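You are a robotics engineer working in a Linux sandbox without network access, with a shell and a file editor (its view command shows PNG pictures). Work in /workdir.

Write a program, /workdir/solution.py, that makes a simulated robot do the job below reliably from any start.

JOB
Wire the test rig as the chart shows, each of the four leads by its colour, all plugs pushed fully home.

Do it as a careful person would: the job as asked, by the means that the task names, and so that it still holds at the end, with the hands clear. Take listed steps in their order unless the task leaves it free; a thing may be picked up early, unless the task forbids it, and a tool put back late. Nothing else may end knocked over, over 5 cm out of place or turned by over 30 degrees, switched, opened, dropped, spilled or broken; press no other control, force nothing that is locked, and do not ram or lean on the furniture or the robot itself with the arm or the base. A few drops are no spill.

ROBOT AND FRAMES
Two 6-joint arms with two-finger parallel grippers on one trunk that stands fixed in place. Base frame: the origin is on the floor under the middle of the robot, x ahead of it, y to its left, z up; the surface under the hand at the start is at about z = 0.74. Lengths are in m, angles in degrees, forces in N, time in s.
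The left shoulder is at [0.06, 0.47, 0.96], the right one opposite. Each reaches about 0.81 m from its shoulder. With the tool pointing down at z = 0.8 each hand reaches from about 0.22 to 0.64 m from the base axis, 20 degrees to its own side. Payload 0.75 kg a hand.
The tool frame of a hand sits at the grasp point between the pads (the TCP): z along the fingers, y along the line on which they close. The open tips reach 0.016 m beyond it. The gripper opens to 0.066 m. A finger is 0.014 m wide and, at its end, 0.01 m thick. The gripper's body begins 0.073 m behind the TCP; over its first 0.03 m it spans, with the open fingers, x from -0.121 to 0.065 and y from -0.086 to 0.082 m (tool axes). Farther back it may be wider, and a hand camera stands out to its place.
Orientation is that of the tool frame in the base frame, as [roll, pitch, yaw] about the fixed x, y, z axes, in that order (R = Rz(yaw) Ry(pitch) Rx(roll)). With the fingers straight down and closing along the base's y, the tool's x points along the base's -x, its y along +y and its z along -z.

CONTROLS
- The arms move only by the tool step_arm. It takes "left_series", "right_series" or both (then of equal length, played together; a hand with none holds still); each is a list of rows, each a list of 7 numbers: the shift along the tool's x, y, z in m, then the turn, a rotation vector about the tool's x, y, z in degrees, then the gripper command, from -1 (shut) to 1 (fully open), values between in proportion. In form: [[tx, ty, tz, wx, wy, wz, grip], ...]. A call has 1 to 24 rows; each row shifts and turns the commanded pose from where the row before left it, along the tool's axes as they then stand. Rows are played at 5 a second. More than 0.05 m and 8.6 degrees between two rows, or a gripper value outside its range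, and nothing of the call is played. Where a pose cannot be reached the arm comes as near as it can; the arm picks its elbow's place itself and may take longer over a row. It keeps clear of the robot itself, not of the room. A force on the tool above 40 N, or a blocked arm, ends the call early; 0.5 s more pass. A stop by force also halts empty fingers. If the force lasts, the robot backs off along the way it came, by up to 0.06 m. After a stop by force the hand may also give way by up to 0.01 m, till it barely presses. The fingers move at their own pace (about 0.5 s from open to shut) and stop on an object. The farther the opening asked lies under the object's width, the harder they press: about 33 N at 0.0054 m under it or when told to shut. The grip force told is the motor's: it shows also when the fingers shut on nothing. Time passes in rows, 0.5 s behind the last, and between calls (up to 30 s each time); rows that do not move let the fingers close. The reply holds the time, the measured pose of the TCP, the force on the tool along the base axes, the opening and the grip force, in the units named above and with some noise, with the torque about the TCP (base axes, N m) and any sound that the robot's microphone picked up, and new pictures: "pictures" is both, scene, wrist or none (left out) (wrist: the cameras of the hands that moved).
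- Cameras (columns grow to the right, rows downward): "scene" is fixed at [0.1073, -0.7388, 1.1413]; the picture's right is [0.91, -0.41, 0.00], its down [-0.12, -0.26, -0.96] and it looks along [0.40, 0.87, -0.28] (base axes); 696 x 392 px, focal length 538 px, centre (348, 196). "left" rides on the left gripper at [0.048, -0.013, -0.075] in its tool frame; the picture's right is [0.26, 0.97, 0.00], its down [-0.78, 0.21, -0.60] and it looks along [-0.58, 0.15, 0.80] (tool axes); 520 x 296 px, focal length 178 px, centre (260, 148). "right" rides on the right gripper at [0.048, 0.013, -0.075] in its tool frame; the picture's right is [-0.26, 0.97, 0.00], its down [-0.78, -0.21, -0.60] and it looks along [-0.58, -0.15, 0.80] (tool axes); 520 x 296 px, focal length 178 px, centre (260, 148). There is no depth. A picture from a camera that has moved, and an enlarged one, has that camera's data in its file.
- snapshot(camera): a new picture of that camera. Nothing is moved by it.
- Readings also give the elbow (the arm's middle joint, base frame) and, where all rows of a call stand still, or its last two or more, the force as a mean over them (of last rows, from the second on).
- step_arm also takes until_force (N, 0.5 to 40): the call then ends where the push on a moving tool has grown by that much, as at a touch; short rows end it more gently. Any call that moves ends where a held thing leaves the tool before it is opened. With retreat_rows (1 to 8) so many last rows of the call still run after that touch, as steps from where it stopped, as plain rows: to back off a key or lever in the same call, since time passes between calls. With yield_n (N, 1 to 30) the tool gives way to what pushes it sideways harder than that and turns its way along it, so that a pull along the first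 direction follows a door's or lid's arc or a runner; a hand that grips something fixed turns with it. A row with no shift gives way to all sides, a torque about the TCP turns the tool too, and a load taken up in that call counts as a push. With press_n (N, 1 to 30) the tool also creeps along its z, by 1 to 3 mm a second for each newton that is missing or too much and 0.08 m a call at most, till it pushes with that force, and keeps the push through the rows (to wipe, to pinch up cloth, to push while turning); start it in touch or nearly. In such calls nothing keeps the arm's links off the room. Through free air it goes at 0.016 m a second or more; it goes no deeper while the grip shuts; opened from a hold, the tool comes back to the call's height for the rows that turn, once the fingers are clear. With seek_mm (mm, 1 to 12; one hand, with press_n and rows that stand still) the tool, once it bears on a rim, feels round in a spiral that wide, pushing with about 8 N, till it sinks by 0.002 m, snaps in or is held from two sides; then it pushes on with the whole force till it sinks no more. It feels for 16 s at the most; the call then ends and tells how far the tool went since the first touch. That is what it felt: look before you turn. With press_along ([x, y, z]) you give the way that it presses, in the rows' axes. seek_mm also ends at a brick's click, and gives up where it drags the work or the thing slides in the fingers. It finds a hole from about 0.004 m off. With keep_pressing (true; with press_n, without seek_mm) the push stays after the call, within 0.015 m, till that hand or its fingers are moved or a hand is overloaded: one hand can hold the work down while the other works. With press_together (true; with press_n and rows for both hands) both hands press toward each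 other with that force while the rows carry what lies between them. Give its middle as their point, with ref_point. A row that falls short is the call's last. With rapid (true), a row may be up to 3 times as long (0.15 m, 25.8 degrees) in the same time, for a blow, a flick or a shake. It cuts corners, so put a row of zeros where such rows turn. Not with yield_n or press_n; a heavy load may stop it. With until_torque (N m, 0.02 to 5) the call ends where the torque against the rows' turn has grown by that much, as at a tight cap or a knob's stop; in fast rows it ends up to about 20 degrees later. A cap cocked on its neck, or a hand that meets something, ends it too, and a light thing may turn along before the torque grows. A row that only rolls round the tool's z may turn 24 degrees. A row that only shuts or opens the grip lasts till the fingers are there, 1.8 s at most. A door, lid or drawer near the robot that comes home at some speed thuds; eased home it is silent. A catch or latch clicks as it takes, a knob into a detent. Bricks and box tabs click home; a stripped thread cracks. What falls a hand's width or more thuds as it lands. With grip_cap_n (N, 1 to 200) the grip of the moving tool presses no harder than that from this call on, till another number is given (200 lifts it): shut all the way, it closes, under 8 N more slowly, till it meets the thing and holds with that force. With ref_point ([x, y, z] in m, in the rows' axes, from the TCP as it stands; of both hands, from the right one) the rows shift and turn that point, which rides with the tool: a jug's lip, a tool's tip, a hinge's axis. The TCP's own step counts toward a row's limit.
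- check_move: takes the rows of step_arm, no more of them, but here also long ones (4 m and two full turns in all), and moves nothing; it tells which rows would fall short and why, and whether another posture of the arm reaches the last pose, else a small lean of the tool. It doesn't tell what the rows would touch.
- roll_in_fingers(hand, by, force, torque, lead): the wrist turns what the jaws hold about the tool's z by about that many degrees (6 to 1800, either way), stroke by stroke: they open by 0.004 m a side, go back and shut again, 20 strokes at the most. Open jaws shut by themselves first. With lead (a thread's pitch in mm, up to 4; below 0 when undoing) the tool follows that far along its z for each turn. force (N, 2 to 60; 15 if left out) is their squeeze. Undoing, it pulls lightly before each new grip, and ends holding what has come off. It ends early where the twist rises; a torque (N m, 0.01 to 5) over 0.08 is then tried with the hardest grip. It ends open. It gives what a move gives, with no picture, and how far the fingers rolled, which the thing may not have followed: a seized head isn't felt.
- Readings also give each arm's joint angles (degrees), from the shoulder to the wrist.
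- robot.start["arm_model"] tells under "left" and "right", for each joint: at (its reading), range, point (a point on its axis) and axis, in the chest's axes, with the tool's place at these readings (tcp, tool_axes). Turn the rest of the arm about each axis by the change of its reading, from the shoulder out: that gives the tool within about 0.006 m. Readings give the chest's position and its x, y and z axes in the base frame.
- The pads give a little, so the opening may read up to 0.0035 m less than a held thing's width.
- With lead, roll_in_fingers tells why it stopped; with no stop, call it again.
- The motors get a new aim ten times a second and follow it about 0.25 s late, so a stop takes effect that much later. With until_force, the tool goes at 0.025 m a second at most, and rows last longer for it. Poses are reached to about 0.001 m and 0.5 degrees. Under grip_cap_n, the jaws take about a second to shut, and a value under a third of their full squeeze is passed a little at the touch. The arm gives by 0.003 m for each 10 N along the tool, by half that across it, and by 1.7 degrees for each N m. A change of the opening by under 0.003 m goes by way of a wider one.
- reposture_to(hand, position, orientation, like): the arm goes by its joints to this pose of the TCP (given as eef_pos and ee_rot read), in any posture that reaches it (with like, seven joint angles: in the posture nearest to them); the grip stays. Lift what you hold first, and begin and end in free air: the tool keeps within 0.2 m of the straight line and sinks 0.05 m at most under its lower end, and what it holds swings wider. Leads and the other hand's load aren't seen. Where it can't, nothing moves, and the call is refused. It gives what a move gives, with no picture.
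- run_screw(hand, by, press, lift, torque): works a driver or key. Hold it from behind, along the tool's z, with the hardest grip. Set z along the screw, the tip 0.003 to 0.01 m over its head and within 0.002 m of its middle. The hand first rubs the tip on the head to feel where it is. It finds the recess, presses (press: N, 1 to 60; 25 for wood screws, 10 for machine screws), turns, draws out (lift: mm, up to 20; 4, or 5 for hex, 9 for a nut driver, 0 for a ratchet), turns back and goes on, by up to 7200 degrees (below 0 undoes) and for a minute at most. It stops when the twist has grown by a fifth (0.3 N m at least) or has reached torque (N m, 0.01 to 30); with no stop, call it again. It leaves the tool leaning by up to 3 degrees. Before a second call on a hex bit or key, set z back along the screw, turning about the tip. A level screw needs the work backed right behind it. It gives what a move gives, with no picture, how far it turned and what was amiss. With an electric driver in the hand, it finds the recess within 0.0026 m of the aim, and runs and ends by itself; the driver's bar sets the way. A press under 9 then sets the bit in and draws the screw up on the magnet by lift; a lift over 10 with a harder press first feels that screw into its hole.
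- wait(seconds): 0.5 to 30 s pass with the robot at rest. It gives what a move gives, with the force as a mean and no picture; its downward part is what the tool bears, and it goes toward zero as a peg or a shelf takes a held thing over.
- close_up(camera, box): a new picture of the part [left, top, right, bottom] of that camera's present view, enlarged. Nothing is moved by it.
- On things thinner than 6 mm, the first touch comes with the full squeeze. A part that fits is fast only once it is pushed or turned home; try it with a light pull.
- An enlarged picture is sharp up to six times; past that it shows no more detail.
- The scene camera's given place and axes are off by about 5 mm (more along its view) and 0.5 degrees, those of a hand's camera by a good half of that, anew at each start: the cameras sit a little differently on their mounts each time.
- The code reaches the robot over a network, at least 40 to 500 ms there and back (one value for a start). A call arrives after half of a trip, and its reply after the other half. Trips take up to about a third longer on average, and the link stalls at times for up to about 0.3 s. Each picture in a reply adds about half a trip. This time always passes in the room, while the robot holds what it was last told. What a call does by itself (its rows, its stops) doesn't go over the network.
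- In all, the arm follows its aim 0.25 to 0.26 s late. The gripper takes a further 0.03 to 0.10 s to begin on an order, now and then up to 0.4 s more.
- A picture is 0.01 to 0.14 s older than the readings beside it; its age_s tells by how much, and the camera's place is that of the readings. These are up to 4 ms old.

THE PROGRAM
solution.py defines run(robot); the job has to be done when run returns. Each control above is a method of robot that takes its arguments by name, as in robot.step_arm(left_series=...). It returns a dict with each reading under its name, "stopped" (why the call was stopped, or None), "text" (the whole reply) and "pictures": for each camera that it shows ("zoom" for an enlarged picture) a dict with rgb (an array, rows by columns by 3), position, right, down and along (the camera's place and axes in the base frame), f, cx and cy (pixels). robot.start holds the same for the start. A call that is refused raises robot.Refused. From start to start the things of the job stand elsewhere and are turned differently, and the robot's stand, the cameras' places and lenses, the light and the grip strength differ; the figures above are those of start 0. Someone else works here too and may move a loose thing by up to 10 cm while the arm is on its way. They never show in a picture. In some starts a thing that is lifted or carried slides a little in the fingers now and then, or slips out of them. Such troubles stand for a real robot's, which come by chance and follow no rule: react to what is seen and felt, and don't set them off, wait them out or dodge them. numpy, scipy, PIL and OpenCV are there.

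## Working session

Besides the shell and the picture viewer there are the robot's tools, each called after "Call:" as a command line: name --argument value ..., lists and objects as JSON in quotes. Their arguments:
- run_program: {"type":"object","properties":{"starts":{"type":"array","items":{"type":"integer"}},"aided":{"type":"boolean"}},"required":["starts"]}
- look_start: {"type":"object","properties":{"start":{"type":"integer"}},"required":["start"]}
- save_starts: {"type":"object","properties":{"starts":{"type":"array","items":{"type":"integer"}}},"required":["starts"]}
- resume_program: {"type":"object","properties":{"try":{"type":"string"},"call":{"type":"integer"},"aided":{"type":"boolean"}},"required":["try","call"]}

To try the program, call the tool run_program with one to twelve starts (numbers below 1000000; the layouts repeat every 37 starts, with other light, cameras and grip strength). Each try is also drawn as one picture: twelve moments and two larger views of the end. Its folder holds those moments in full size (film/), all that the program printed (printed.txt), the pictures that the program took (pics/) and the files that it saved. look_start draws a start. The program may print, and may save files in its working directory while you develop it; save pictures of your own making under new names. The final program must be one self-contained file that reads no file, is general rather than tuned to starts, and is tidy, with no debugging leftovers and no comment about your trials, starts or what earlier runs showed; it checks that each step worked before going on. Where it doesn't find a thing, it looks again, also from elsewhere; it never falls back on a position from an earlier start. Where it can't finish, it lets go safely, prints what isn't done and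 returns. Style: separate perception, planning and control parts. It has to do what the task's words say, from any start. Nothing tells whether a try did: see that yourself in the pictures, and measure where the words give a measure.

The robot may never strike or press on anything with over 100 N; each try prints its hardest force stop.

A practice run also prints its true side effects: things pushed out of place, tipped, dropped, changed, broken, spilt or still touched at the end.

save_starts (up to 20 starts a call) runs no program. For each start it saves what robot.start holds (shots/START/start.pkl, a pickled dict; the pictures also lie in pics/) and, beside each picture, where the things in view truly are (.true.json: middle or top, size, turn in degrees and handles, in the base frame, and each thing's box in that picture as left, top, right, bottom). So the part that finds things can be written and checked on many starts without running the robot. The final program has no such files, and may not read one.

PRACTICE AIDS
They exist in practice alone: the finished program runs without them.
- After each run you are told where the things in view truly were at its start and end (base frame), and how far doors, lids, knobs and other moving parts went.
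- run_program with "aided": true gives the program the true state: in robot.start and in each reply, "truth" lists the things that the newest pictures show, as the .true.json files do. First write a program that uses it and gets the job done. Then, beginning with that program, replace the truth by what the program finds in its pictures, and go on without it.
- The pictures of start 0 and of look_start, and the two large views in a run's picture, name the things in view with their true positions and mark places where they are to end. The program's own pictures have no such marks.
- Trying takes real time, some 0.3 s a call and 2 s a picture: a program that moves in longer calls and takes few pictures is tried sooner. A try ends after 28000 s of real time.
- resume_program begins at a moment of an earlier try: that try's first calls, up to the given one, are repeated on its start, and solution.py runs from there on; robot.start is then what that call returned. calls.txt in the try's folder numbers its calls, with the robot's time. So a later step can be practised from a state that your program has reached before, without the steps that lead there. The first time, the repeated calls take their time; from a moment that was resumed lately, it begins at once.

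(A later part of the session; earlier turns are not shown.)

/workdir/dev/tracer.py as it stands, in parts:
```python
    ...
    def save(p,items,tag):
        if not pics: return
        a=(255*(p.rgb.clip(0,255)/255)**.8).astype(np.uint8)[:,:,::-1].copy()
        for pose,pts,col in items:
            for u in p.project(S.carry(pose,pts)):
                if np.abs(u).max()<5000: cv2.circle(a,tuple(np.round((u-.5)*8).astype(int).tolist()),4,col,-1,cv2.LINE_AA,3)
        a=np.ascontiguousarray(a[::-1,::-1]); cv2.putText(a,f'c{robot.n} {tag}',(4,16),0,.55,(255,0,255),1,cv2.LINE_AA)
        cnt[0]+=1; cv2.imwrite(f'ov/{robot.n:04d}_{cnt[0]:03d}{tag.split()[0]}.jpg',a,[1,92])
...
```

Call:
run_program --starts '[324,325,326,327,328,329,330,331,332,333,334,335]'

```text
start 324: the program ran to its end; ended at 627 s after 463 calls; force stops 0; side effects: none; picture: runs/048_start324/film.png
truly, at the start (base frame, m): red test lead middle [0.321, 0.269, 0.743]; red banana plug middle [0.423, 0.319, 0.745], turned -80.0 degrees; red banana plug middle [0.434, 0.255, 0.745], turned -80.0 degrees; black test lead middle [0.331, 0.093, 0.743]; black banana plug middle [0.442, 0.119, 0.745], turned -93.0 degrees; black banana plug middle [0.439, 0.055, 0.745], turned -93.0 degrees; white test lead middle [0.301, -0.074, 0.742]; white wide plug middle [0.39, -0.007, 0.744], turned -70.0 degrees; white narrow plug middle [0.41, -0.067, 0.743], turned -73.0 degrees; orange test lead middle [0.283, -0.135, 0.744]; orange wide plug middle [0.393, -0.116, 0.744], turned -95.0 degrees; orange narrow plug middle [0.383, -0.18, 0.743], turned -97.0 degrees; small mid-frame middle [0.421, -0.386, 0.754], turned -90.0 degrees
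truly, at the end (base frame, m): red test lead middle [0.389, 0.215, 0.761]; red banana plug middle [0.494, 0.275, 0.78], turned -90.0 degrees; red banana plug middle [0.494, 0.154, 0.78], turned -90.0 degrees; black test lead middle [0.392, 0.169, 0.758]; black banana plug middle [0.495, 0.235, 0.78], turned -90.0 degrees; black banana plug middle [0.494, 0.114, 0.78], turned -90.0 degrees; white test lead middle [0.389, 0.027, 0.762]; white wide plug middle [0.493, 0.07, 0.78], turned -90.0 degrees; white narrow plug middle [0.492, -0.016, 0.78], turned -90.0 degrees; orange test lead middle [0.39, -0.111, 0.762]; orange wide plug middle [0.493, -0.056, 0.78], turned -90.0 degrees; orange narrow plug middle [0.492, -0.165, 0.78], turned -90.0 degrees; small mid-frame middle [0.421, -0.386, 0.754], turned -90.0 degrees; pocketed screen frame middle [0.421, -0.478, 0.754], turned -90.0 degrees; black contact bar middle [0.435, 0.49, 0.751], turned -90.0 degrees; green charger board middle [0.435, 0.56, 0.755], turned -90.0 degrees
BOOT JIG -: the plug does not show in the fingers
All eight plugs are home.

start 325: the program ran to its end; ended at 682 s after 458 calls; force stops 1, the hardest at 40 N; side effects: none; picture: runs/048_start325/film.png
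truly, at the start (base frame, m): red test lead middle [0.388, 0.398, 0.743]; red banana plug middle [0.499, 0.371, 0.745], turned -120.0 degrees; red banana plug middle [0.467, 0.316, 0.745], turned -120.0 degrees; black test lead middle [0.351, 0.162, 0.743]; black banana plug middle [0.46, 0.196, 0.745], turned -89.0 degrees; black banana plug middle [0.461, 0.132, 0.745], turned -89.0 degrees; white test lead middle [0.356, 0.068, 0.742]; white wide plug middle [0.463, 0.097, 0.744], turned -91.0 degrees; white narrow plug middle [0.461, 0.033, 0.743], turned -91.0 degrees; orange test lead middle [0.393, -0.107, 0.742]; orange wide plug middle [0.48, -0.038, 0.744], turned -68.0 degrees; orange narrow plug middle [0.504, -0.097, 0.743], turned -68.0 degrees; small mid-frame middle [0.471, -0.336, 0.754], turned -90.0 degrees; pocketed screen frame middle [0.471, -0.428, 0.754], turned -90.0 degrees
truly, at the end (base frame, m): red test lead middle [0.439, 0.263, 0.763]; red banana plug middle [0.544, 0.204, 0.78], turned -90.0 degrees; black test lead middle [0.439, 0.225, 0.761]; black banana plug middle [0.544, 0.285, 0.78], turned -90.0 degrees; black banana plug middle [0.544, 0.164, 0.78], turned -90.0 degrees; white test lead middle [0.439, 0.076, 0.761]; white wide plug middle [0.543, 0.12, 0.78], turned -90.0 degrees; white narrow plug middle [0.542, 0.034, 0.779], turned -90.0 degrees; orange test lead middle [0.439, -0.061, 0.76]; orange wide plug middle [0.542, -0.006, 0.779], turned -90.0 degrees; orange narrow plug middle [0.542, -0.115, 0.779], turned -90.0 degrees; pocketed screen frame middle [0.471, -0.428, 0.754], turned -90.0 degrees; small mid-frame middle [0.471, -0.336, 0.754], turned -90.0 degrees; black contact bar middle [0.485, 0.54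, 0.751], turned -90.0 degrees; green charger board middle [0.485, 0.61, 0.755], turned -90.0 degrees; yellow torch module middle [0.55, 0.54, 0.751], turned -90.0 degrees
METER OUT: the plug has slid too far in the fingers
All eight plugs are home.

start 326: the program ran to its end; ended at 514 s after 381 calls; force stops 1, the hardest at 40 N; side effects: none; picture: runs/048_start326/film.png
truly, at the start (base frame, m): red test lead middle [0.286, 0.337, 0.743]; red banana plug middle [0.399, 0.348, 0.745], turned -101.0 degrees; red banana plug middle [0.387, 0.285, 0.745], turned -101.0 degrees; black test lead middle [0.348, 0.299, 0.743]; black banana plug middle [0.461, 0.283, 0.745], turned -114.0 degrees; black banana plug middle [0.434, 0.224, 0.745], turned -114.0 degrees; white test lead middle [0.227, 0.171, 0.742]; white wide plug middle [0.33, 0.21, 0.744], turned -86.0 degrees; white narrow plug middle [0.334, 0.147, 0.743], turned -86.0 degrees; orange test lead middle [0.337, -0.105, 0.742]; orange wide plug middle [0.429, -0.043, 0.744], turned -73.0 degrees; orange narrow plug middle [0.447, -0.104, 0.743], turned -73.0 degrees; black contact bar middle [0.435, 0.59, 0.751], turned -90.0 degrees; yellow torch module middle [0.5, 0.59, 0.751], turned -90.0 degrees; green charger board middle [0.435, 0.66, 0.755], turned -90.0 degrees; blue charge display middle [0.5, 0.65, 0.75], turned -90.0 degrees
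truly, at the end (base frame, m): red test lead middle [0.389, 0.317, 0.761]; red banana plug middle [0.494, 0.375, 0.78], turned -90.0 degrees; red banana plug middle [0.494, 0.254, 0.78], turned -90.0 degrees; black test lead middle [0.389, 0.274, 0.762]; black banana plug middle [0.495, 0.335, 0.78], turned -90.0 degrees; black banana plug middle [0.494, 0.214, 0.78], turned -90.0 degrees; white test lead middle [0.389, 0.125, 0.761]; white wide plug middle [0.493, 0.17, 0.78], turned -90.0 degrees; white narrow plug middle [0.492, 0.084, 0.78], turned -90.0 degrees; orange test lead middle [0.39, -0.009, 0.761]; orange wide plug middle [0.493, 0.044, 0.78], turned -90.0 degrees; orange narrow plug middle [0.492, -0.065, 0.78], turned -90.0 degrees; pocketed screen frame middle [0.421, -0.378, 0.754], turned -90.0 degrees; small mid-frame middle [0.421, -0.286, 0.754], turned -90.0 degrees; blue back cover middle [0.571, -0.378, 0.755], turned -90.0 degrees; yellow-banded battery middle [0.567, -0.286, 0.753], turned -90.0 degrees
All eight plugs are home.

start 327: the program ran to its end; ended at 505 s after 425 calls; force stops 0; side effects: none; picture: runs/048_start327/film.png
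truly, at the start (base frame, m): red test lead middle [0.319, 0.227, 0.743]; red banana plug middle [0.429, 0.196, 0.745], turned -122.0 degrees; red banana plug middle [0.396, 0.142, 0.745], turned -122.0 degrees; black test lead middle [0.272, -0.059, 0.743]; black banana plug middle [0.337, 0.035, 0.745], turned -51.0 degrees; black banana plug middle [0.377, -0.015, 0.745], turned -51.0 degrees; white test lead middle [0.302, -0.148, 0.742]; white wide plug middle [0.38, -0.07, 0.744], turned -62.0 degrees; white narrow plug middle [0.41, -0.126, 0.743], turned -62.0 degrees; orange test lead middle [0.211, -0.244, 0.742]; orange wide plug middle [0.314, -0.201, 0.744], turned -84.0 degrees; orange narrow plug middle [0.32, -0.265, 0.743], turned -84.0 degrees; black contact bar middle [0.385, 0.39, 0.751], turned -90.0 degrees; green charger board middle [0.385, 0.46, 0.755], turned -90.0 degrees; small mid-frame middle [0.371, -0.486, 0.754], turned -90.0 degrees; wiring chart middle [0.719, -0.043, 0.873], turned -89.0 degrees
truly, at the end (base frame, m): red test lead middle [0.339, 0.116, 0.762]; red banana plug middle [0.444, 0.175, 0.78], turned -90.0 degrees; red banana plug middle [0.444, 0.054, 0.78], turned -90.0 degrees; black test lead middle [0.339, 0.072, 0.761]; black banana plug middle [0.444, 0.135, 0.78], turned -90.0 degrees; black banana plug middle [0.444, 0.014, 0.78], turned -90.0 degrees; white test lead middle [0.339, -0.075, 0.761]; white wide plug middle [0.443, -0.03, 0.78], turned -90.0 degrees; white narrow plug middle [0.442, -0.116, 0.78], turned -90.0 degrees; orange test lead middle [0.34, -0.211, 0.761]; orange wide plug middle [0.443, -0.156, 0.78], turned -90.0 degrees; orange narrow plug middle [0.442, -0.265, 0.779],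 turned -90.0 degrees; small mid-frame middle [0.371, -0.486, 0.754], turned -90.0 degrees; pocketed screen frame middle [0.371, -0.578, 0.754], turned -90.0 degrees; yellow-banded battery middle [0.517, -0.486, 0.753], turned -90.0 degrees; blue back cover middle [0.521, -0.578, 0.755], turned -90.0 degrees
All eight plugs are home.

start 328: the program ran to its end; ended at 654 s after 435 calls; force stops 1, the hardest at 40 N; side effects: none; picture: runs/048_start328/film.png
truly, at the start (base frame, m): red test lead middle [0.322, 0.31, 0.743]; red banana plug middle [0.42, 0.367, 0.745], turned -76.0 degrees; red banana plug middle [0.436, 0.305, 0.745], turned -76.0 degrees; black test lead middle [0.367, 0.167, 0.743]; black banana plug middle [0.464, 0.217, 0.745], turned -78.0 degrees; black banana plug middle [0.486, 0.161, 0.745], turned -82.0 degrees; white test lead middle [0.347, 0.037, 0.742]; white wide plug middle [0.428, 0.093, 0.744], turned -77.0 degrees; white narrow plug middle [0.465, 0.048, 0.743], turned -76.0 degrees; orange test lead middle [0.394, -0.116, 0.742]; orange wide plug middle [0.47, -0.035, 0.744], turned -60.0 degrees; orange narrow plug middle [0.502, -0.091, 0.743], turned -60.0 degrees; small mid-frame middle [0.471, -0.286, 0.754], turned -90.0 degrees; yellow-banded battery middle [0.617, -0.286, 0.753], turned -90.0 degrees
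truly, at the end (base frame, m): red test lead middle [0.439, 0.314, 0.761]; red banana plug middle [0.544, 0.375, 0.78], turned -90.0 degrees; red banana plug middle [0.544, 0.254, 0.78], turned -90.0 degrees; black test lead middle [0.439, 0.276, 0.762]; black banana plug middle [0.544, 0.335, 0.78], turned -90.0 degrees; black banana plug middle [0.544, 0.214, 0.78], turned -91.0 degrees; white test lead middle [0.439, 0.129, 0.762]; white wide plug middle [0.542, 0.17, 0.78], turned -90.0 degrees; white narrow plug middle [0.542, 0.084, 0.78], turned -90.0 degrees; orange test lead middle [0.44, -0.011, 0.762]; orange wide plug middle [0.542, 0.044, 0.78], turned -90.0 degrees; orange narrow plug middle [0.542, -0.065, 0.78], turned -90.0 degrees; pocketed screen frame middle [0.471, -0.378, 0.754], turned -90.0 degrees; small mid-frame middle [0.471, -0.286, 0.754], turned -90.0 degrees; blue back cover middle [0.621, -0.378, 0.755], turned -90.0 degrees; yellow-banded battery middle [0.617, -0.286, 0.753], turned -90.0 degrees
All eight plugs are home.

start 329: the program ran to its end; ended at 486 s after 380 calls; force stops 0; side effects: none; picture: runs/048_start329/film.png
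truly, at the start (base frame, m): red test lead middle [0.359, 0.267, 0.743]; red banana plug middle [0.446, 0.341, 0.745], turned -66.0 degrees; red banana plug middle [0.472, 0.283, 0.745], turned -66.0 degrees; black test lead middle [0.304, 0.138, 0.743]; black banana plug middle [0.418, 0.142, 0.745], turned -104.0 degrees; black banana plug middle [0.402, 0.08, 0.745], turned -104.0 degrees; white test lead middle [0.34, -0.027, 0.742]; white wide plug middle [0.445, 0.008, 0.744], turned -89.0 degrees; white narrow plug middle [0.446, -0.056, 0.743], turned -89.0 degrees; orange test lead middle [0.303, -0.215, 0.742]; orange wide plug middle [0.369, -0.126, 0.744], turned -53.0 degrees; orange narrow plug middle [0.407, -0.177, 0.743], turned -53.0 degrees; black contact bar middle [0.435, 0.49, 0.751], turned -90.0 degrees; small mid-frame middle [0.421, -0.386, 0.754], turned -90.0 degrees
truly, at the end (base frame, m): red test lead middle [0.389, 0.213, 0.762]; red banana plug middle [0.494, 0.275, 0.78], turned -90.0 degrees; red banana plug middle [0.494, 0.154, 0.78], turned -90.0 degrees; black test lead middle [0.389, 0.175, 0.761]; black banana plug middle [0.494, 0.235, 0.78], turned -90.0 degrees; black banana plug middle [0.494, 0.114, 0.78], turned -90.0 degrees; white test lead middle [0.389, 0.028, 0.761]; white wide plug middle [0.492, 0.07, 0.78], turned -90.0 degrees; white narrow plug middle [0.492, -0.016, 0.779], turned -90.0 degrees; orange test lead middle [0.39, -0.11, 0.761]; orange wide plug middle [0.493, -0.056, 0.78], turned -90.0 degrees; orange narrow plug middle [0.492, -0.165, 0.78], turned -90.0 degrees; small mid-frame middle [0.421, -0.386, 0.754], turned -90.0 degrees; pocketed screen frame middle [0.421, -0.478, 0.754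], turned -90.0 degrees; yellow-banded battery middle [0.567, -0.386, 0.753], turned -90.0 degrees; blue back cover middle [0.571, -0.478, 0.755], turned -90.0 degrees
All eight plugs are home.

start 330: the program ran to its end; ended at 464 s after 418 calls; force stops 0; side effects: none; picture: runs/048_start330/film.png
truly, at the start (base frame, m): red test lead middle [0.339, 0.235, 0.743]; red banana plug middle [0.434, 0.296, 0.745], turned -74.0 degrees; red banana plug middle [0.454, 0.236, 0.745], turned -76.0 degrees; black test lead middle [0.296, 0.194, 0.744]; black banana plug middle [0.407, 0.19, 0.745], turned -109.0 degrees; black banana plug middle [0.39, 0.118, 0.745], turned -118.0 degrees; white test lead middle [0.313, -0.087, 0.742]; white wide plug middle [0.398, -0.016, 0.744], turned -67.0 degrees; white narrow plug middle [0.423, -0.075, 0.743], turned -67.0 degrees; orange test lead middle [0.261, -0.128, 0.744]; orange wide plug middle [0.37, -0.131, 0.745], turned -109.0 degrees; orange narrow plug middle [0.353, -0.194, 0.743], turned -111.0 degrees; black contact bar middle [0.435, 0.49, 0.751], turned -90.0 degrees; yellow torch module middle [0.5, 0.49, 0.751], turned -90.0 degrees; wiring chart middle [0.757, 0.03, 0.873], turned -95.0 degrees
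truly, at the end (base frame, m): red test lead middle [0.389, 0.216, 0.762]; red banana plug middle [0.494, 0.275, 0.78], turned -90.0 degrees; red banana plug middle [0.494, 0.154, 0.78], turned -90.0 degrees; black test lead middle [0.389, 0.172, 0.761]; black banana plug middle [0.494, 0.235, 0.78], turned -90.0 degrees; black banana plug middle [0.494, 0.114, 0.78], turned -90.0 degrees; white test lead middle [0.389, 0.028, 0.762]; white wide plug middle [0.492, 0.07, 0.78], turned -90.0 degrees; white narrow plug middle [0.492, -0.015, 0.78], turned -90.0 degrees; orange test lead middle [0.39, -0.111, 0.762]; orange wide plug middle [0.493, -0.055, 0.78], turned -90.0 degrees; orange narrow plug middle [0.492, -0.165, 0.78], turned -90.0 degrees; small mid-frame middle [0.421, -0.386, 0.754], turned -90.0 degrees; pocketed screen frame middle [0.421, -0.478, 0.754], turned -90.0 degrees; yellow-banded battery middle [0.567, -0.386, 0.753], turned -90.0 degrees; blue back cover middle [0.571, -0.478, 0.755], turned -90.0 degrees
METER IN: the plug is not in the fingers
All eight plugs are home.

start 331: the program ran to its end; ended at 547 s after 380 calls; force stops 0; side effects: none; picture: runs/048_start331/film.png
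truly, at the start (base frame, m): red test lead middle [0.277, 0.291, 0.743]; red banana plug middle [0.384, 0.25, 0.745], turned -127.0 degrees; red banana plug middle [0.345, 0.199, 0.745], turned -127.0 degrees; black test lead middle [0.347, 0.18, 0.744]; black banana plug middle [0.453, 0.216, 0.745], turned -87.0 degrees; black banana plug middle [0.456, 0.152, 0.745], turned -87.0 degrees; white test lead middle [0.26, 0.047, 0.742]; white wide plug middle [0.36, 0.094, 0.744], turned -82.0 degrees; white narrow plug middle [0.369, 0.03, 0.743], turned -82.0 degrees; orange test lead middle [0.3, -0.165, 0.742]; orange wide plug middle [0.407, -0.136, 0.744], turned -91.0 degrees; orange narrow plug middle [0.406, -0.2, 0.743], turned -91.0 degrees; black contact bar middle [0.435, 0.49, 0.751], turned -90.0 degrees; small mid-frame middle [0.421, -0.386, 0.754], turned -90.0 degrees; yellow torch module middle [0.5, 0.49, 0.751], turned -90.0 degrees; green charger board middle [0.435, 0.56, 0.755], turned -90.0 degrees
truly, at the end (base frame, m): red test lead middle [0.389, 0.214, 0.761]; red banana plug middle [0.494, 0.275, 0.78], turned -90.0 degrees; red banana plug middle [0.495, 0.154, 0.78], turned -90.0 degrees; black test lead middle [0.389, 0.174, 0.763]; black banana plug middle [0.494, 0.235, 0.78], turned -90.0 degrees; black banana plug middle [0.494, 0.114, 0.78], turned -90.0 degrees; white test lead middle [0.389, 0.028, 0.761]; white wide plug middle [0.493, 0.07, 0.78], turned -90.0 degrees; white narrow plug middle [0.492, -0.016, 0.779], turned -90.0 degrees; orange test lead middle [0.39, -0.11, 0.761]; orange wide plug middle [0.493, -0.056, 0.78], turned -90.0 degrees; orange narrow plug middle [0.492, -0.165, 0.779], turned -89.0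 degrees; small mid-frame middle [0.421, -0.386, 0.754], turned -90.0 degrees; pocketed screen frame middle [0.421, -0.478, 0.754], turned -90.0 degrees; black contact bar middle [0.435, 0.49, 0.751], turned -90.0 degrees; yellow torch module middle [0.5, 0.49, 0.751], turned -90.0 degrees
All eight plugs are home.

start 332: the program ran to its end; ended at 591 s after 405 calls; force stops 0; side effects: none; picture: runs/048_start332/film.png
truly, at the start (base frame, m): red test lead middle [0.24, 0.159, 0.743]; red banana plug middle [0.354, 0.165, 0.745], turned -103.0 degrees; red banana plug middle [0.339, 0.103, 0.745], turned -104.0 degrees; black test lead middle [0.332, 0.111, 0.743]; black banana plug middle [0.447, 0.109, 0.745], turned -108.0 degrees; black banana plug middle [0.428, 0.047, 0.745], turned -108.0 degrees; white test lead middle [0.31, -0.032, 0.742]; white wide plug middle [0.42, -0.02, 0.744], turned -100.0 degrees; white narrow plug middle [0.408, -0.083, 0.743], turned -100.0 degrees; orange test lead middle [0.218, -0.154, 0.742]; orange wide plug middle [0.304, -0.088, 0.744], turned -70.0 degrees; orange narrow plug middle [0.328, -0.138, 0.743], turned -65.0 degrees; small mid-frame middle [0.421, -0.386, 0.754], turned -90.0 degrees; black contact bar middle [0.435, 0.49, 0.751], turned -90.0 degrees; yellow-banded battery middle [0.567, -0.386, 0.753], turned -90.0 degrees; yellow torch module middle [0.5, 0.49, 0.751], turned -90.0 degrees
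truly, at the end (base frame, m): red test lead middle [0.389, 0.215, 0.761]; red banana plug middle [0.494, 0.275, 0.78], turned -90.0 degrees; red banana plug middle [0.494, 0.154, 0.78], turned -90.0 degrees; black test lead middle [0.389, 0.176, 0.762]; black banana plug middle [0.494, 0.235, 0.78], turned -90.0 degrees; black banana plug middle [0.494, 0.114, 0.78], turned -90.0 degrees; white test lead middle [0.389, 0.029, 0.76]; white wide plug middle [0.492, 0.07, 0.779], turned -90.0 degrees; white narrow plug middle [0.492, -0.016, 0.779], turned -90.0 degrees; orange test lead middle [0.39, -0.11, 0.761]; orange wide plug middle [0.493, -0.056, 0.78], turned -90.0 degrees; orange narrow plug middle [0.492, -0.165, 0.779], turned -90.0 degrees; small mid-frame middle [0.421, -0.386, 0.754], turned -90.0 degrees; pocketed screen frame middle [0.421, -0.478, 0.754], turned -90.0 degrees; black contact bar middle [0.435, 0.49, 0.751], turned -90.0 degrees; green charger board middle [0.435, 0.56, 0.755], turned -90.0 degrees
All eight plugs are home.

start 333: the program ran to its end; ended at 597 s after 411 calls; force stops 0; side effects: none; picture: runs/048_start333/film.png
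truly, at the start (base frame, m): red test lead middle [0.322, 0.223, 0.743]; red banana plug middle [0.403, 0.304, 0.745], turned -62.0 degrees; red banana plug middle [0.433, 0.247, 0.745], turned -62.0 degrees; black test lead middle [0.28, 0.035, 0.743]; black banana plug middle [0.355, 0.12, 0.745], turned -59.0 degrees; black banana plug middle [0.391, 0.067, 0.745], turned -57.0 degrees; white test lead middle [0.229, 0.05, 0.775]; white wide plug middle [0.325, 0.071, 0.744], turned -98.0 degrees; white narrow plug middle [0.323, 0.0, 0.744], turned -101.0 degrees; orange test lead middle [0.269, -0.095, 0.742]; orange wide plug middle [0.381, -0.074, 0.744], turned -91.0 degrees; orange narrow plug middle [0.369, -0.13, 0.743], turned -90.0 degrees
truly, at the end (base frame, m): red test lead middle [0.339, 0.164, 0.762]; red banana plug middle [0.444, 0.225, 0.78], turned -90.0 degrees; red banana plug middle [0.444, 0.104, 0.78], turned -90.0 degrees; black test lead middle [0.339, 0.124, 0.761]; black banana plug middle [0.445, 0.185, 0.78], turned -90.0 degrees; black banana plug middle [0.444, 0.064, 0.78], turned -90.0 degrees; white test lead middle [0.339, -0.025, 0.761]; white wide plug middle [0.443, 0.02, 0.78], turned -90.0 degrees; white narrow plug middle [0.442, -0.066, 0.78], turned -90.0 degrees; orange test lead middle [0.34, -0.161, 0.762]; orange wide plug middle [0.443, -0.106, 0.78], turned -90.0 degrees; orange narrow plug middle [0.442, -0.215, 0.78], turned -90.0 degrees; small mid-frame middle [0.371, -0.436, 0.754], turned -90.0 degrees; pocketed screen frame middle [0.371, -0.528, 0.754], turned -90.0 degrees; yellow-banded battery middle [0.517, -0.436, 0.753], turned -90.0 degrees; blue back cover middle [0.521, -0.528, 0.755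], turned -90.0 degrees
All eight plugs are home.

start 334: the program ran to its end; ended at 555 s after 512 calls; force stops 0; side effects: none; picture: runs/048_start334/film.png
truly, at the start (base frame, m): red test lead middle [0.291, 0.057, 0.743]; red banana plug middle [0.371, 0.138, 0.745], turned -61.0 degrees; red banana plug middle [0.402, 0.082, 0.745], turned -61.0 degrees; black test lead middle [0.327, -0.039, 0.744]; black banana plug middle [0.429, 0.014, 0.745], turned -79.0 degrees; black banana plug middle [0.44, -0.049, 0.745], turned -79.0 degrees; white test lead middle [0.275, -0.101, 0.743]; white wide plug middle [0.383, -0.103, 0.745], turned -107.0 degrees; white narrow plug middle [0.371, -0.156, 0.743], turned -104.0 degrees; orange test lead middle [0.327, -0.314, 0.742]; orange wide plug middle [0.397, -0.228, 0.744], turned -56.0 degrees; orange narrow plug middle [0.432, -0.281, 0.743], turned -56.0 degrees; small mid-frame middle [0.421, -0.486, 0.754], turned -90.0 degrees
truly, at the end (base frame, m): red test lead middle [0.389, 0.115, 0.761]; red banana plug middle [0.494, 0.175, 0.78], turned -90.0 degrees; red banana plug middle [0.494, 0.054, 0.78], turned -90.0 degrees; black test lead middle [0.389, 0.074, 0.762]; black banana plug middle [0.494, 0.135, 0.78], turned -90.0 degrees; black banana plug middle [0.494, 0.014, 0.78], turned -90.0 degrees; white test lead middle [0.39, -0.074, 0.761]; white wide plug middle [0.492, -0.03, 0.781], turned -90.0 degrees; white narrow plug middle [0.492, -0.116, 0.78], turned -90.0 degrees; orange test lead middle [0.389, -0.21, 0.76]; orange wide plug middle [0.493, -0.156, 0.78], turned -90.0 degrees; orange narrow plug middle [0.492, -0.265, 0.779], turned -90.0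 degrees; small mid-frame middle [0.421, -0.486, 0.754], turned -90.0 degrees; pocketed screen frame middle [0.421, -0.578, 0.754], turned -90.0 degrees; yellow-banded battery middle [0.567, -0.486, 0.753], turned -90.0 degrees; blue back cover middle [0.571, -0.578, 0.755], turned -90.0 degrees
DC SUPPLY -: the plug does not show in the fingers
All eight plugs are home.

start 335: the program ran to its end; ended at 515 s after 378 calls; force stops 0; side effects: none; picture: runs/048_start335/film.png
truly, at the start (base frame, m): red test lead middle [0.287, 0.12, 0.743]; red banana plug middle [0.383, 0.176, 0.745], turned -77.0 degrees; red banana plug middle [0.405, 0.112, 0.745], turned -83.0 degrees; black test lead middle [0.302, 0.143, 0.746]; black banana plug middle [0.398, 0.151, 0.745], turned 106.0 degrees; black banana plug middle [0.405, 0.091, 0.746], turned 59.0 degrees; white test lead middle [0.306, 0.024, 0.742]; white wide plug middle [0.414, 0.01, 0.744], turned -111.0 degrees; white narrow plug middle [0.39, -0.048, 0.743], turned -114.0 degrees; orange test lead middle [0.278, -0.2, 0.742]; orange wide plug middle [0.344, -0.11, 0.744], turned -53.0 degrees; orange narrow plug middle [0.382, -0.161, 0.743], turned -53.0 degrees; small mid-frame middle [0.421, -0.386, 0.754], turned -90.0 degrees; black contact bar middle [0.435, 0.49, 0.751], turned -90.0 degrees; yellow torch module middle [0.5, 0.49, 0.751], turned -90.0 degrees; yellow-banded battery middle [0.567, -0.386, 0.753], turned -90.0 degrees
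truly, at the end (base frame, m): red test lead middle [0.389, 0.216, 0.761]; red banana plug middle [0.494, 0.275, 0.78], turned -90.0 degrees; red banana plug middle [0.494, 0.154, 0.78], turned -90.0 degrees; black test lead middle [0.401, 0.174, 0.767]; black banana plug middle [0.494, 0.235, 0.78], turned 90.0 degrees; black banana plug middle [0.494, 0.114, 0.78], turned 90.0 degrees; white test lead middle [0.389, 0.026, 0.761]; white wide plug middle [0.493, 0.07, 0.78], turned -90.0 degrees; white narrow plug middle [0.492, -0.016, 0.78], turned -90.0 degrees; orange test lead middle [0.39, -0.111, 0.762]; orange wide plug middle [0.493, -0.055, 0.78], turned -90.0 degrees; orange narrow plug middle [0.492, -0.164, 0.78], turned -90.0 degrees; small mid-frame middle [0.421, -0.386, 0.754], turned -90.0 degrees; pocketed screen frame middle [0.421, -0.478, 0.754], turned -90.0 degrees; yellow-banded battery middle [0.567, -0.386, 0.753], turned -90.0 degrees; blue back cover middle [0.571, -0.478, 0.755], turned -90.0 degrees
All eight plugs are home.
```

View /workdir/runs/048_start335/film.png

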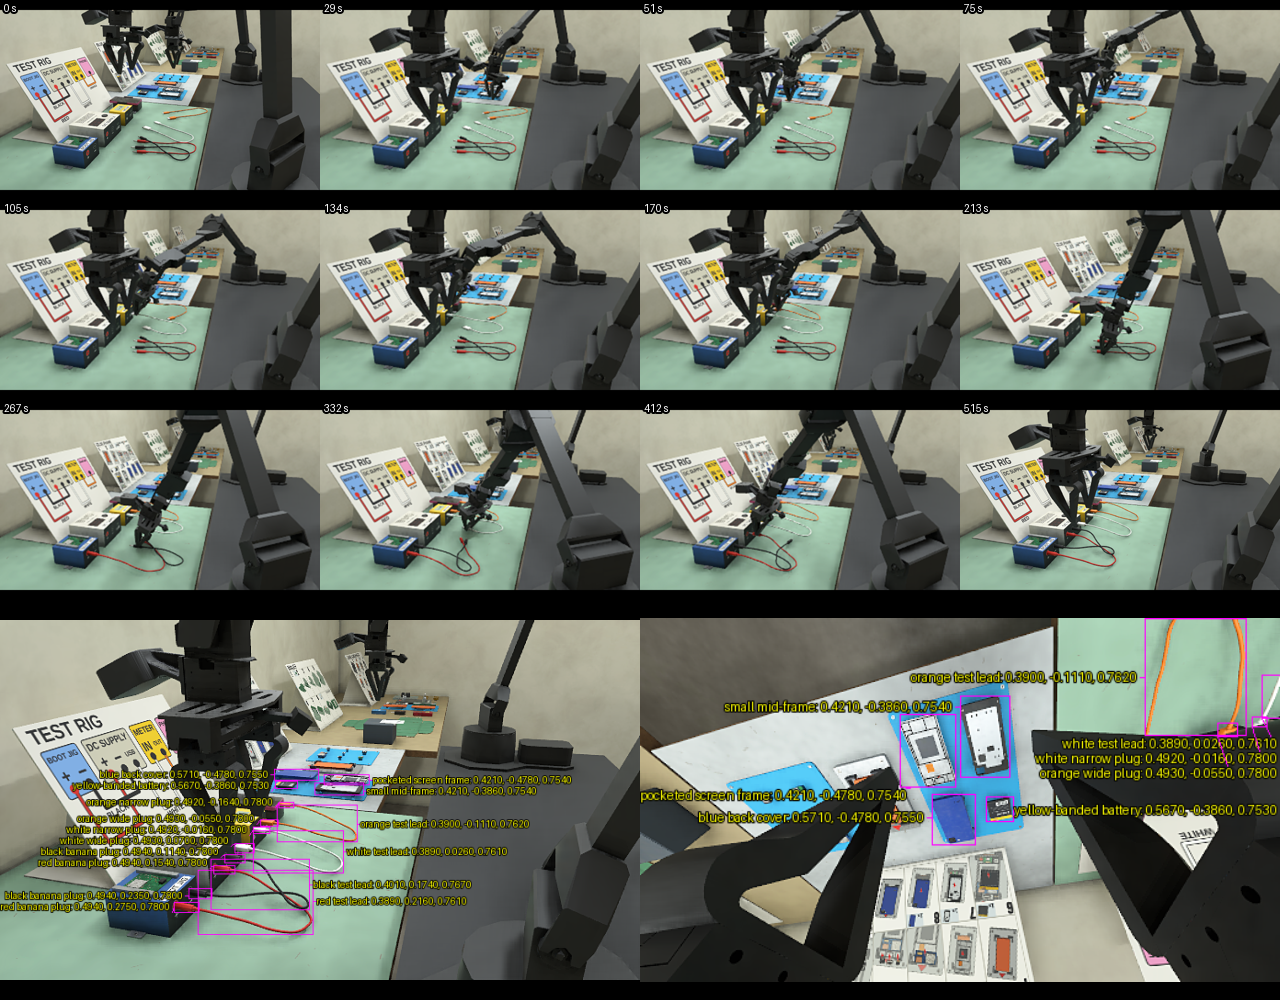

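View /workdir/runs/048_start325/film.png

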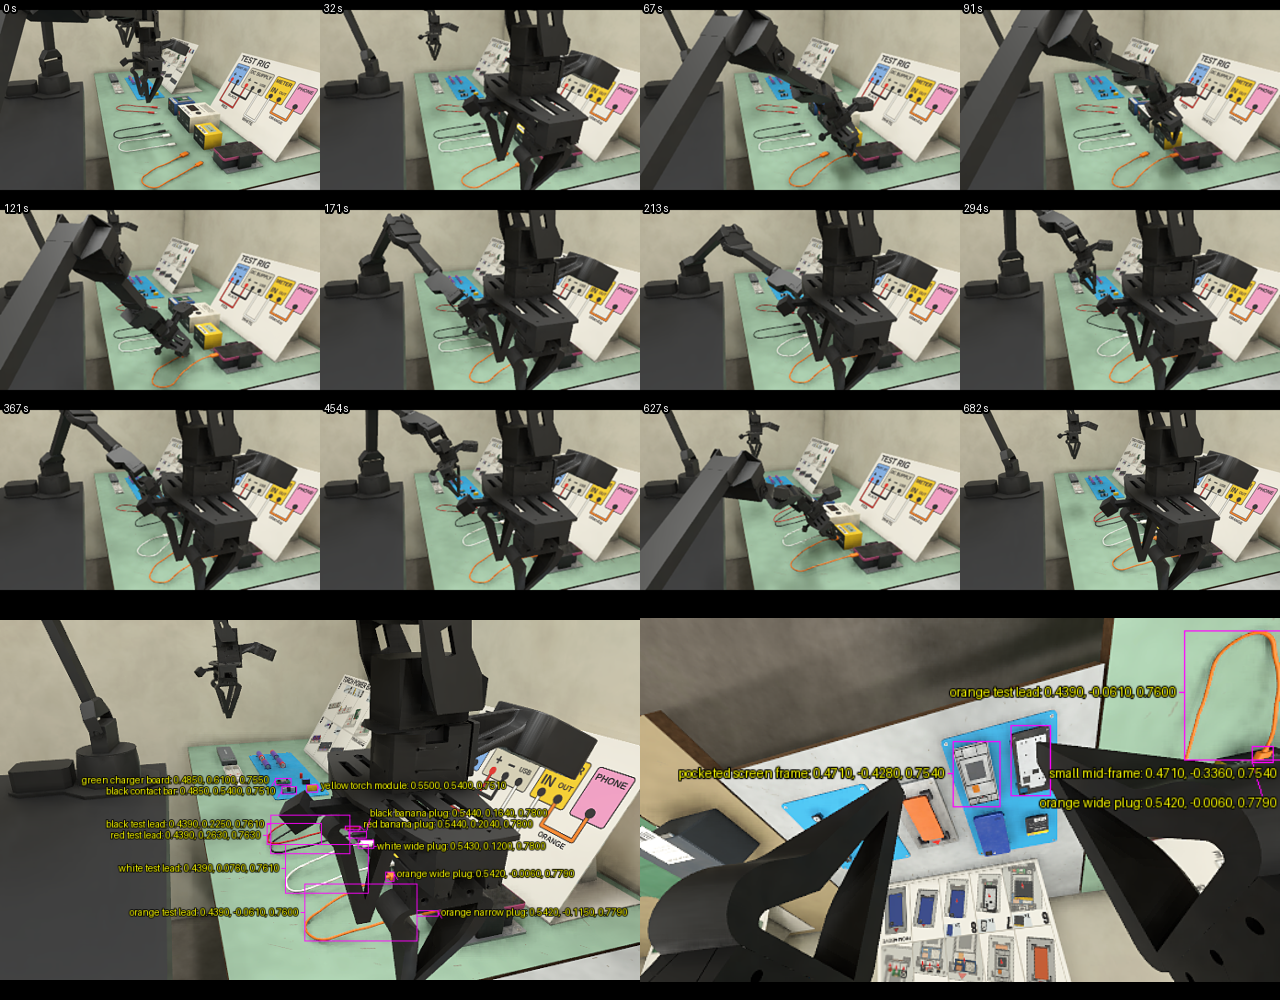

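```bash
cd /workdir && ls runs/048_start335 runs/048_start335/film; ls runs/048_start335/pics | tail -30; ls runs/048_start325/pics | tail -30; sed -n 60,135p solution.py
```

```text
runs/048_start335:
calls.txt
film
film.png
pics
printed.txt
solution.py

runs/048_start335/film:
00_0s.png
01_29s.png
02_51s.png
03_75s.png
04_105s.png
05_134s.png
06_170s.png
07_213s.png
08_267s.png
09_332s.png
10_412s.png
11_515s.png
379_zoom.json
379_zoom.png
386_left.json
386_left.png
387_zoom.json
387_zoom.png
405_left.json
405_left.png
406_zoom.json
406_zoom.png
407_zoom.json
407_zoom.png
409_left.json
409_left.png
410_zoom.json
410_zoom.png
411_zoom.json
411_zoom.png
414_right.json
414_right.png
415_zoom.json
415_zoom.png
416_zoom.json
416_zoom.png
418_right.json
418_right.png
419_zoom.json
419_zoom.png
420_zoom.json
420_zoom.png
467_right.json
467_right.png
468_zoom.json
468_zoom.png
469_zoom.json
469_zoom.png
490_left.json
490_left.png
491_zoom.json
491_zoom.png
492_zoom.json
492_zoom.png
495_left.json
495_left.png
496_zoom.json
496_zoom.png
497_zoom.json
497_zoom.png
499_left.json
499_left.png
500_zoom.json
500_zoom.png
501_zoom.json
501_zoom.png
504_right.json
504_right.png
505_zoom.json
505_zoom.png
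506_zoom.json
506_zoom.png

def moved(pose, step):
    """A pose shifted and turned about its own origin, along the parent's axes."""
    step = np.r_[step, 0, 0, 0]
    return frame(pose[:3, 3] + step[:3], turn(step[3:6]) @ pose[:3, :3])


def flat(x, y, z, yaw):
    return frame((x, y, z), turn((0, 0, yaw)))


def heading(pose):
    return np.arctan2(pose[1, 0], pose[0, 0])


def wrap(angle):
    return (angle + np.pi) % (2 * np.pi) - np.pi


def unit(vectors):
    return vectors / (np.linalg.norm(vectors, axis=-1, keepdims=True) + 1e-12)


def spread(mm, degrees):
    """Six-vector of standard deviations."""
    return np.r_[np.broadcast_to(mm, 3) * MM, np.broadcast_to(degrees, 3) * DEG]


def grid(*axes):
    return np.stack(np.meshgrid(*axes, indexing="ij"), -1).reshape(-1, len(axes))


# ======================================================================================
# Models of the things (sizes in mm)
# ======================================================================================

# The rig's frame lies on the bench under the middle of the supply's front: x into the
# devices, y to the left, z up. A plug's frame lies in its shoulder, x along its nose.
BENCH_Z = 0.74
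SOCKET_Z = 40
Device = namedtuple("Device", "y width height depth")
DEVICES = {"jig": Device(145, 84, 56, 99), "supply": Device(0, 130, 66, 127),
           "meter": Device(-146, 84, 56, 65), "phone": Device(-275, 64, 45, 139)}
Socket = namedtuple("Socket", "device y kind")
SOCKETS = {"BOOT JIG +": Socket("jig", 20, "banana"), "BOOT JIG -": Socket("jig", -20, "banana"),
           "DC SUPPLY +": Socket("supply", 44, "banana"), "DC SUPPLY -": Socket("supply", 4, "banana"),
           "DC SUPPLY USB": Socket("supply", -40, "wide"), "METER IN": Socket("meter", 20, "narrow"),
           "METER OUT": Socket("meter", -20, "wide"), "PHONE PORT": Socket("phone", 0, "narrow")}
CHART = {"red": ("BOOT JIG +", "DC SUPPLY +"), "black": ("BOOT JIG -", "DC SUPPLY -"),
         "white": ("DC SUPPLY USB", "METER IN"), "orange": ("METER OUT", "PHONE PORT")}
COLOUR_OF = {name: colour for colour, names in CHART.items() for name in names}

DEVICE_SOLIDS = [grid([0, depth], [y - width / 2, y + width / 2], [0, height]) * MM
                 for y, width, height, depth in DEVICES.values()]

# Printed strokes under a socket, by the last word of its name: y0, z0, y1, z1.
STROKES = {
    "+": [(0, 20.5, 0, 23), (0, 26, 0, 28.5), (1.5, 24.5, 4, 24.5), (-1.5, 24.5, -4, 24.5)],
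    "-": [(-4.8, 23.8, 4.8, 23.8)],
    "USB": [(12.2, 22, 12.2, 28), (6.2, 22, 6.2, 28), (-6, 20, -6, 28), (10.3, 20.1, 8.1, 20.1),
            (1.5, 27.7, -1.5, 27.7), (1.5, 20.2, -1.5, 20.2), (-7.5, 27.7, -10, 27.7), (-7.5, 20.2, -10, 20.2)],
    "IN": [(5.1, 19.5, 5.1, 28), (1.4, 19.5, 1.4, 24), (-5, 23.5, -5, 28), (0.2, 27, -3.8, 20.5)],
    "OUT": [(12.4, 22, 12.4, 25.5), (5.4, 22, 5.4, 25.5), (2.2, 22, 2.2, 28), (-3.8, 22, -3.8, 26),
            (-9.5, 19.5, -9.5, 26), (10, 27.6, 8, 27.6), (10, 19.8, 8, 19.8), (0.3, 19.8, -1.9, 19.8),
            (-6.5, 27.4, -8, 27.4), (-11, 27.4, -13, 27.4)],
    "PORT": []}
OUTLINES = {"wide": (14.0, 6.35), "narrow": (10.2, 4.35)}
RING_RADII = (7.7, 2.8)

Shape = namedtuple("Shape", "length width height corner nose nose_width nose_height")
SHAPES = {"wide": Shape(26.1, 16.1, 8.05, 2.4, 9, 12, 4.5), "narrow": Shape(24.3, 12.25, 6.65, 2.4, 6.5, 8.2, 2.6),
          "banana": Shape(28, 9.3, 9.3, 2.7, 15, 3.7, 3.7), "cable": Shape(30, 4.6, 4.4, 2.2, 2, 4, 4)}
SLEEVE, CABLE_LENGTH = 8, 335

# Marks are points on edges and printed lines. Across an edge the colour, weighted by
# `tint`, rises toward `side`; a line of the given `width` stands out by that colour.
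```

```bash
cd /workdir && python - <<'E'
from PIL import Image, ImageDraw
import glob
for s in (335,325):
    fs=sorted(glob.glob(f'runs/048_start{s}/pics/*.png'))[-12:]
    W,H=520,296
    M=Image.new('RGB',(W*3,H*4))
    for i,f in enumerate(fs):
        im=Image.open(f).convert('RGB'); im.thumbnail((W,H))
        ImageDraw.Draw(im).text((4,4),f.split('/')[-1],fill='yellow')
        M.paste(im,((i%3)*W,(i//3)*H))
    M.save(f'view/end_{s}.png')
E
```

```text
(no output)
```

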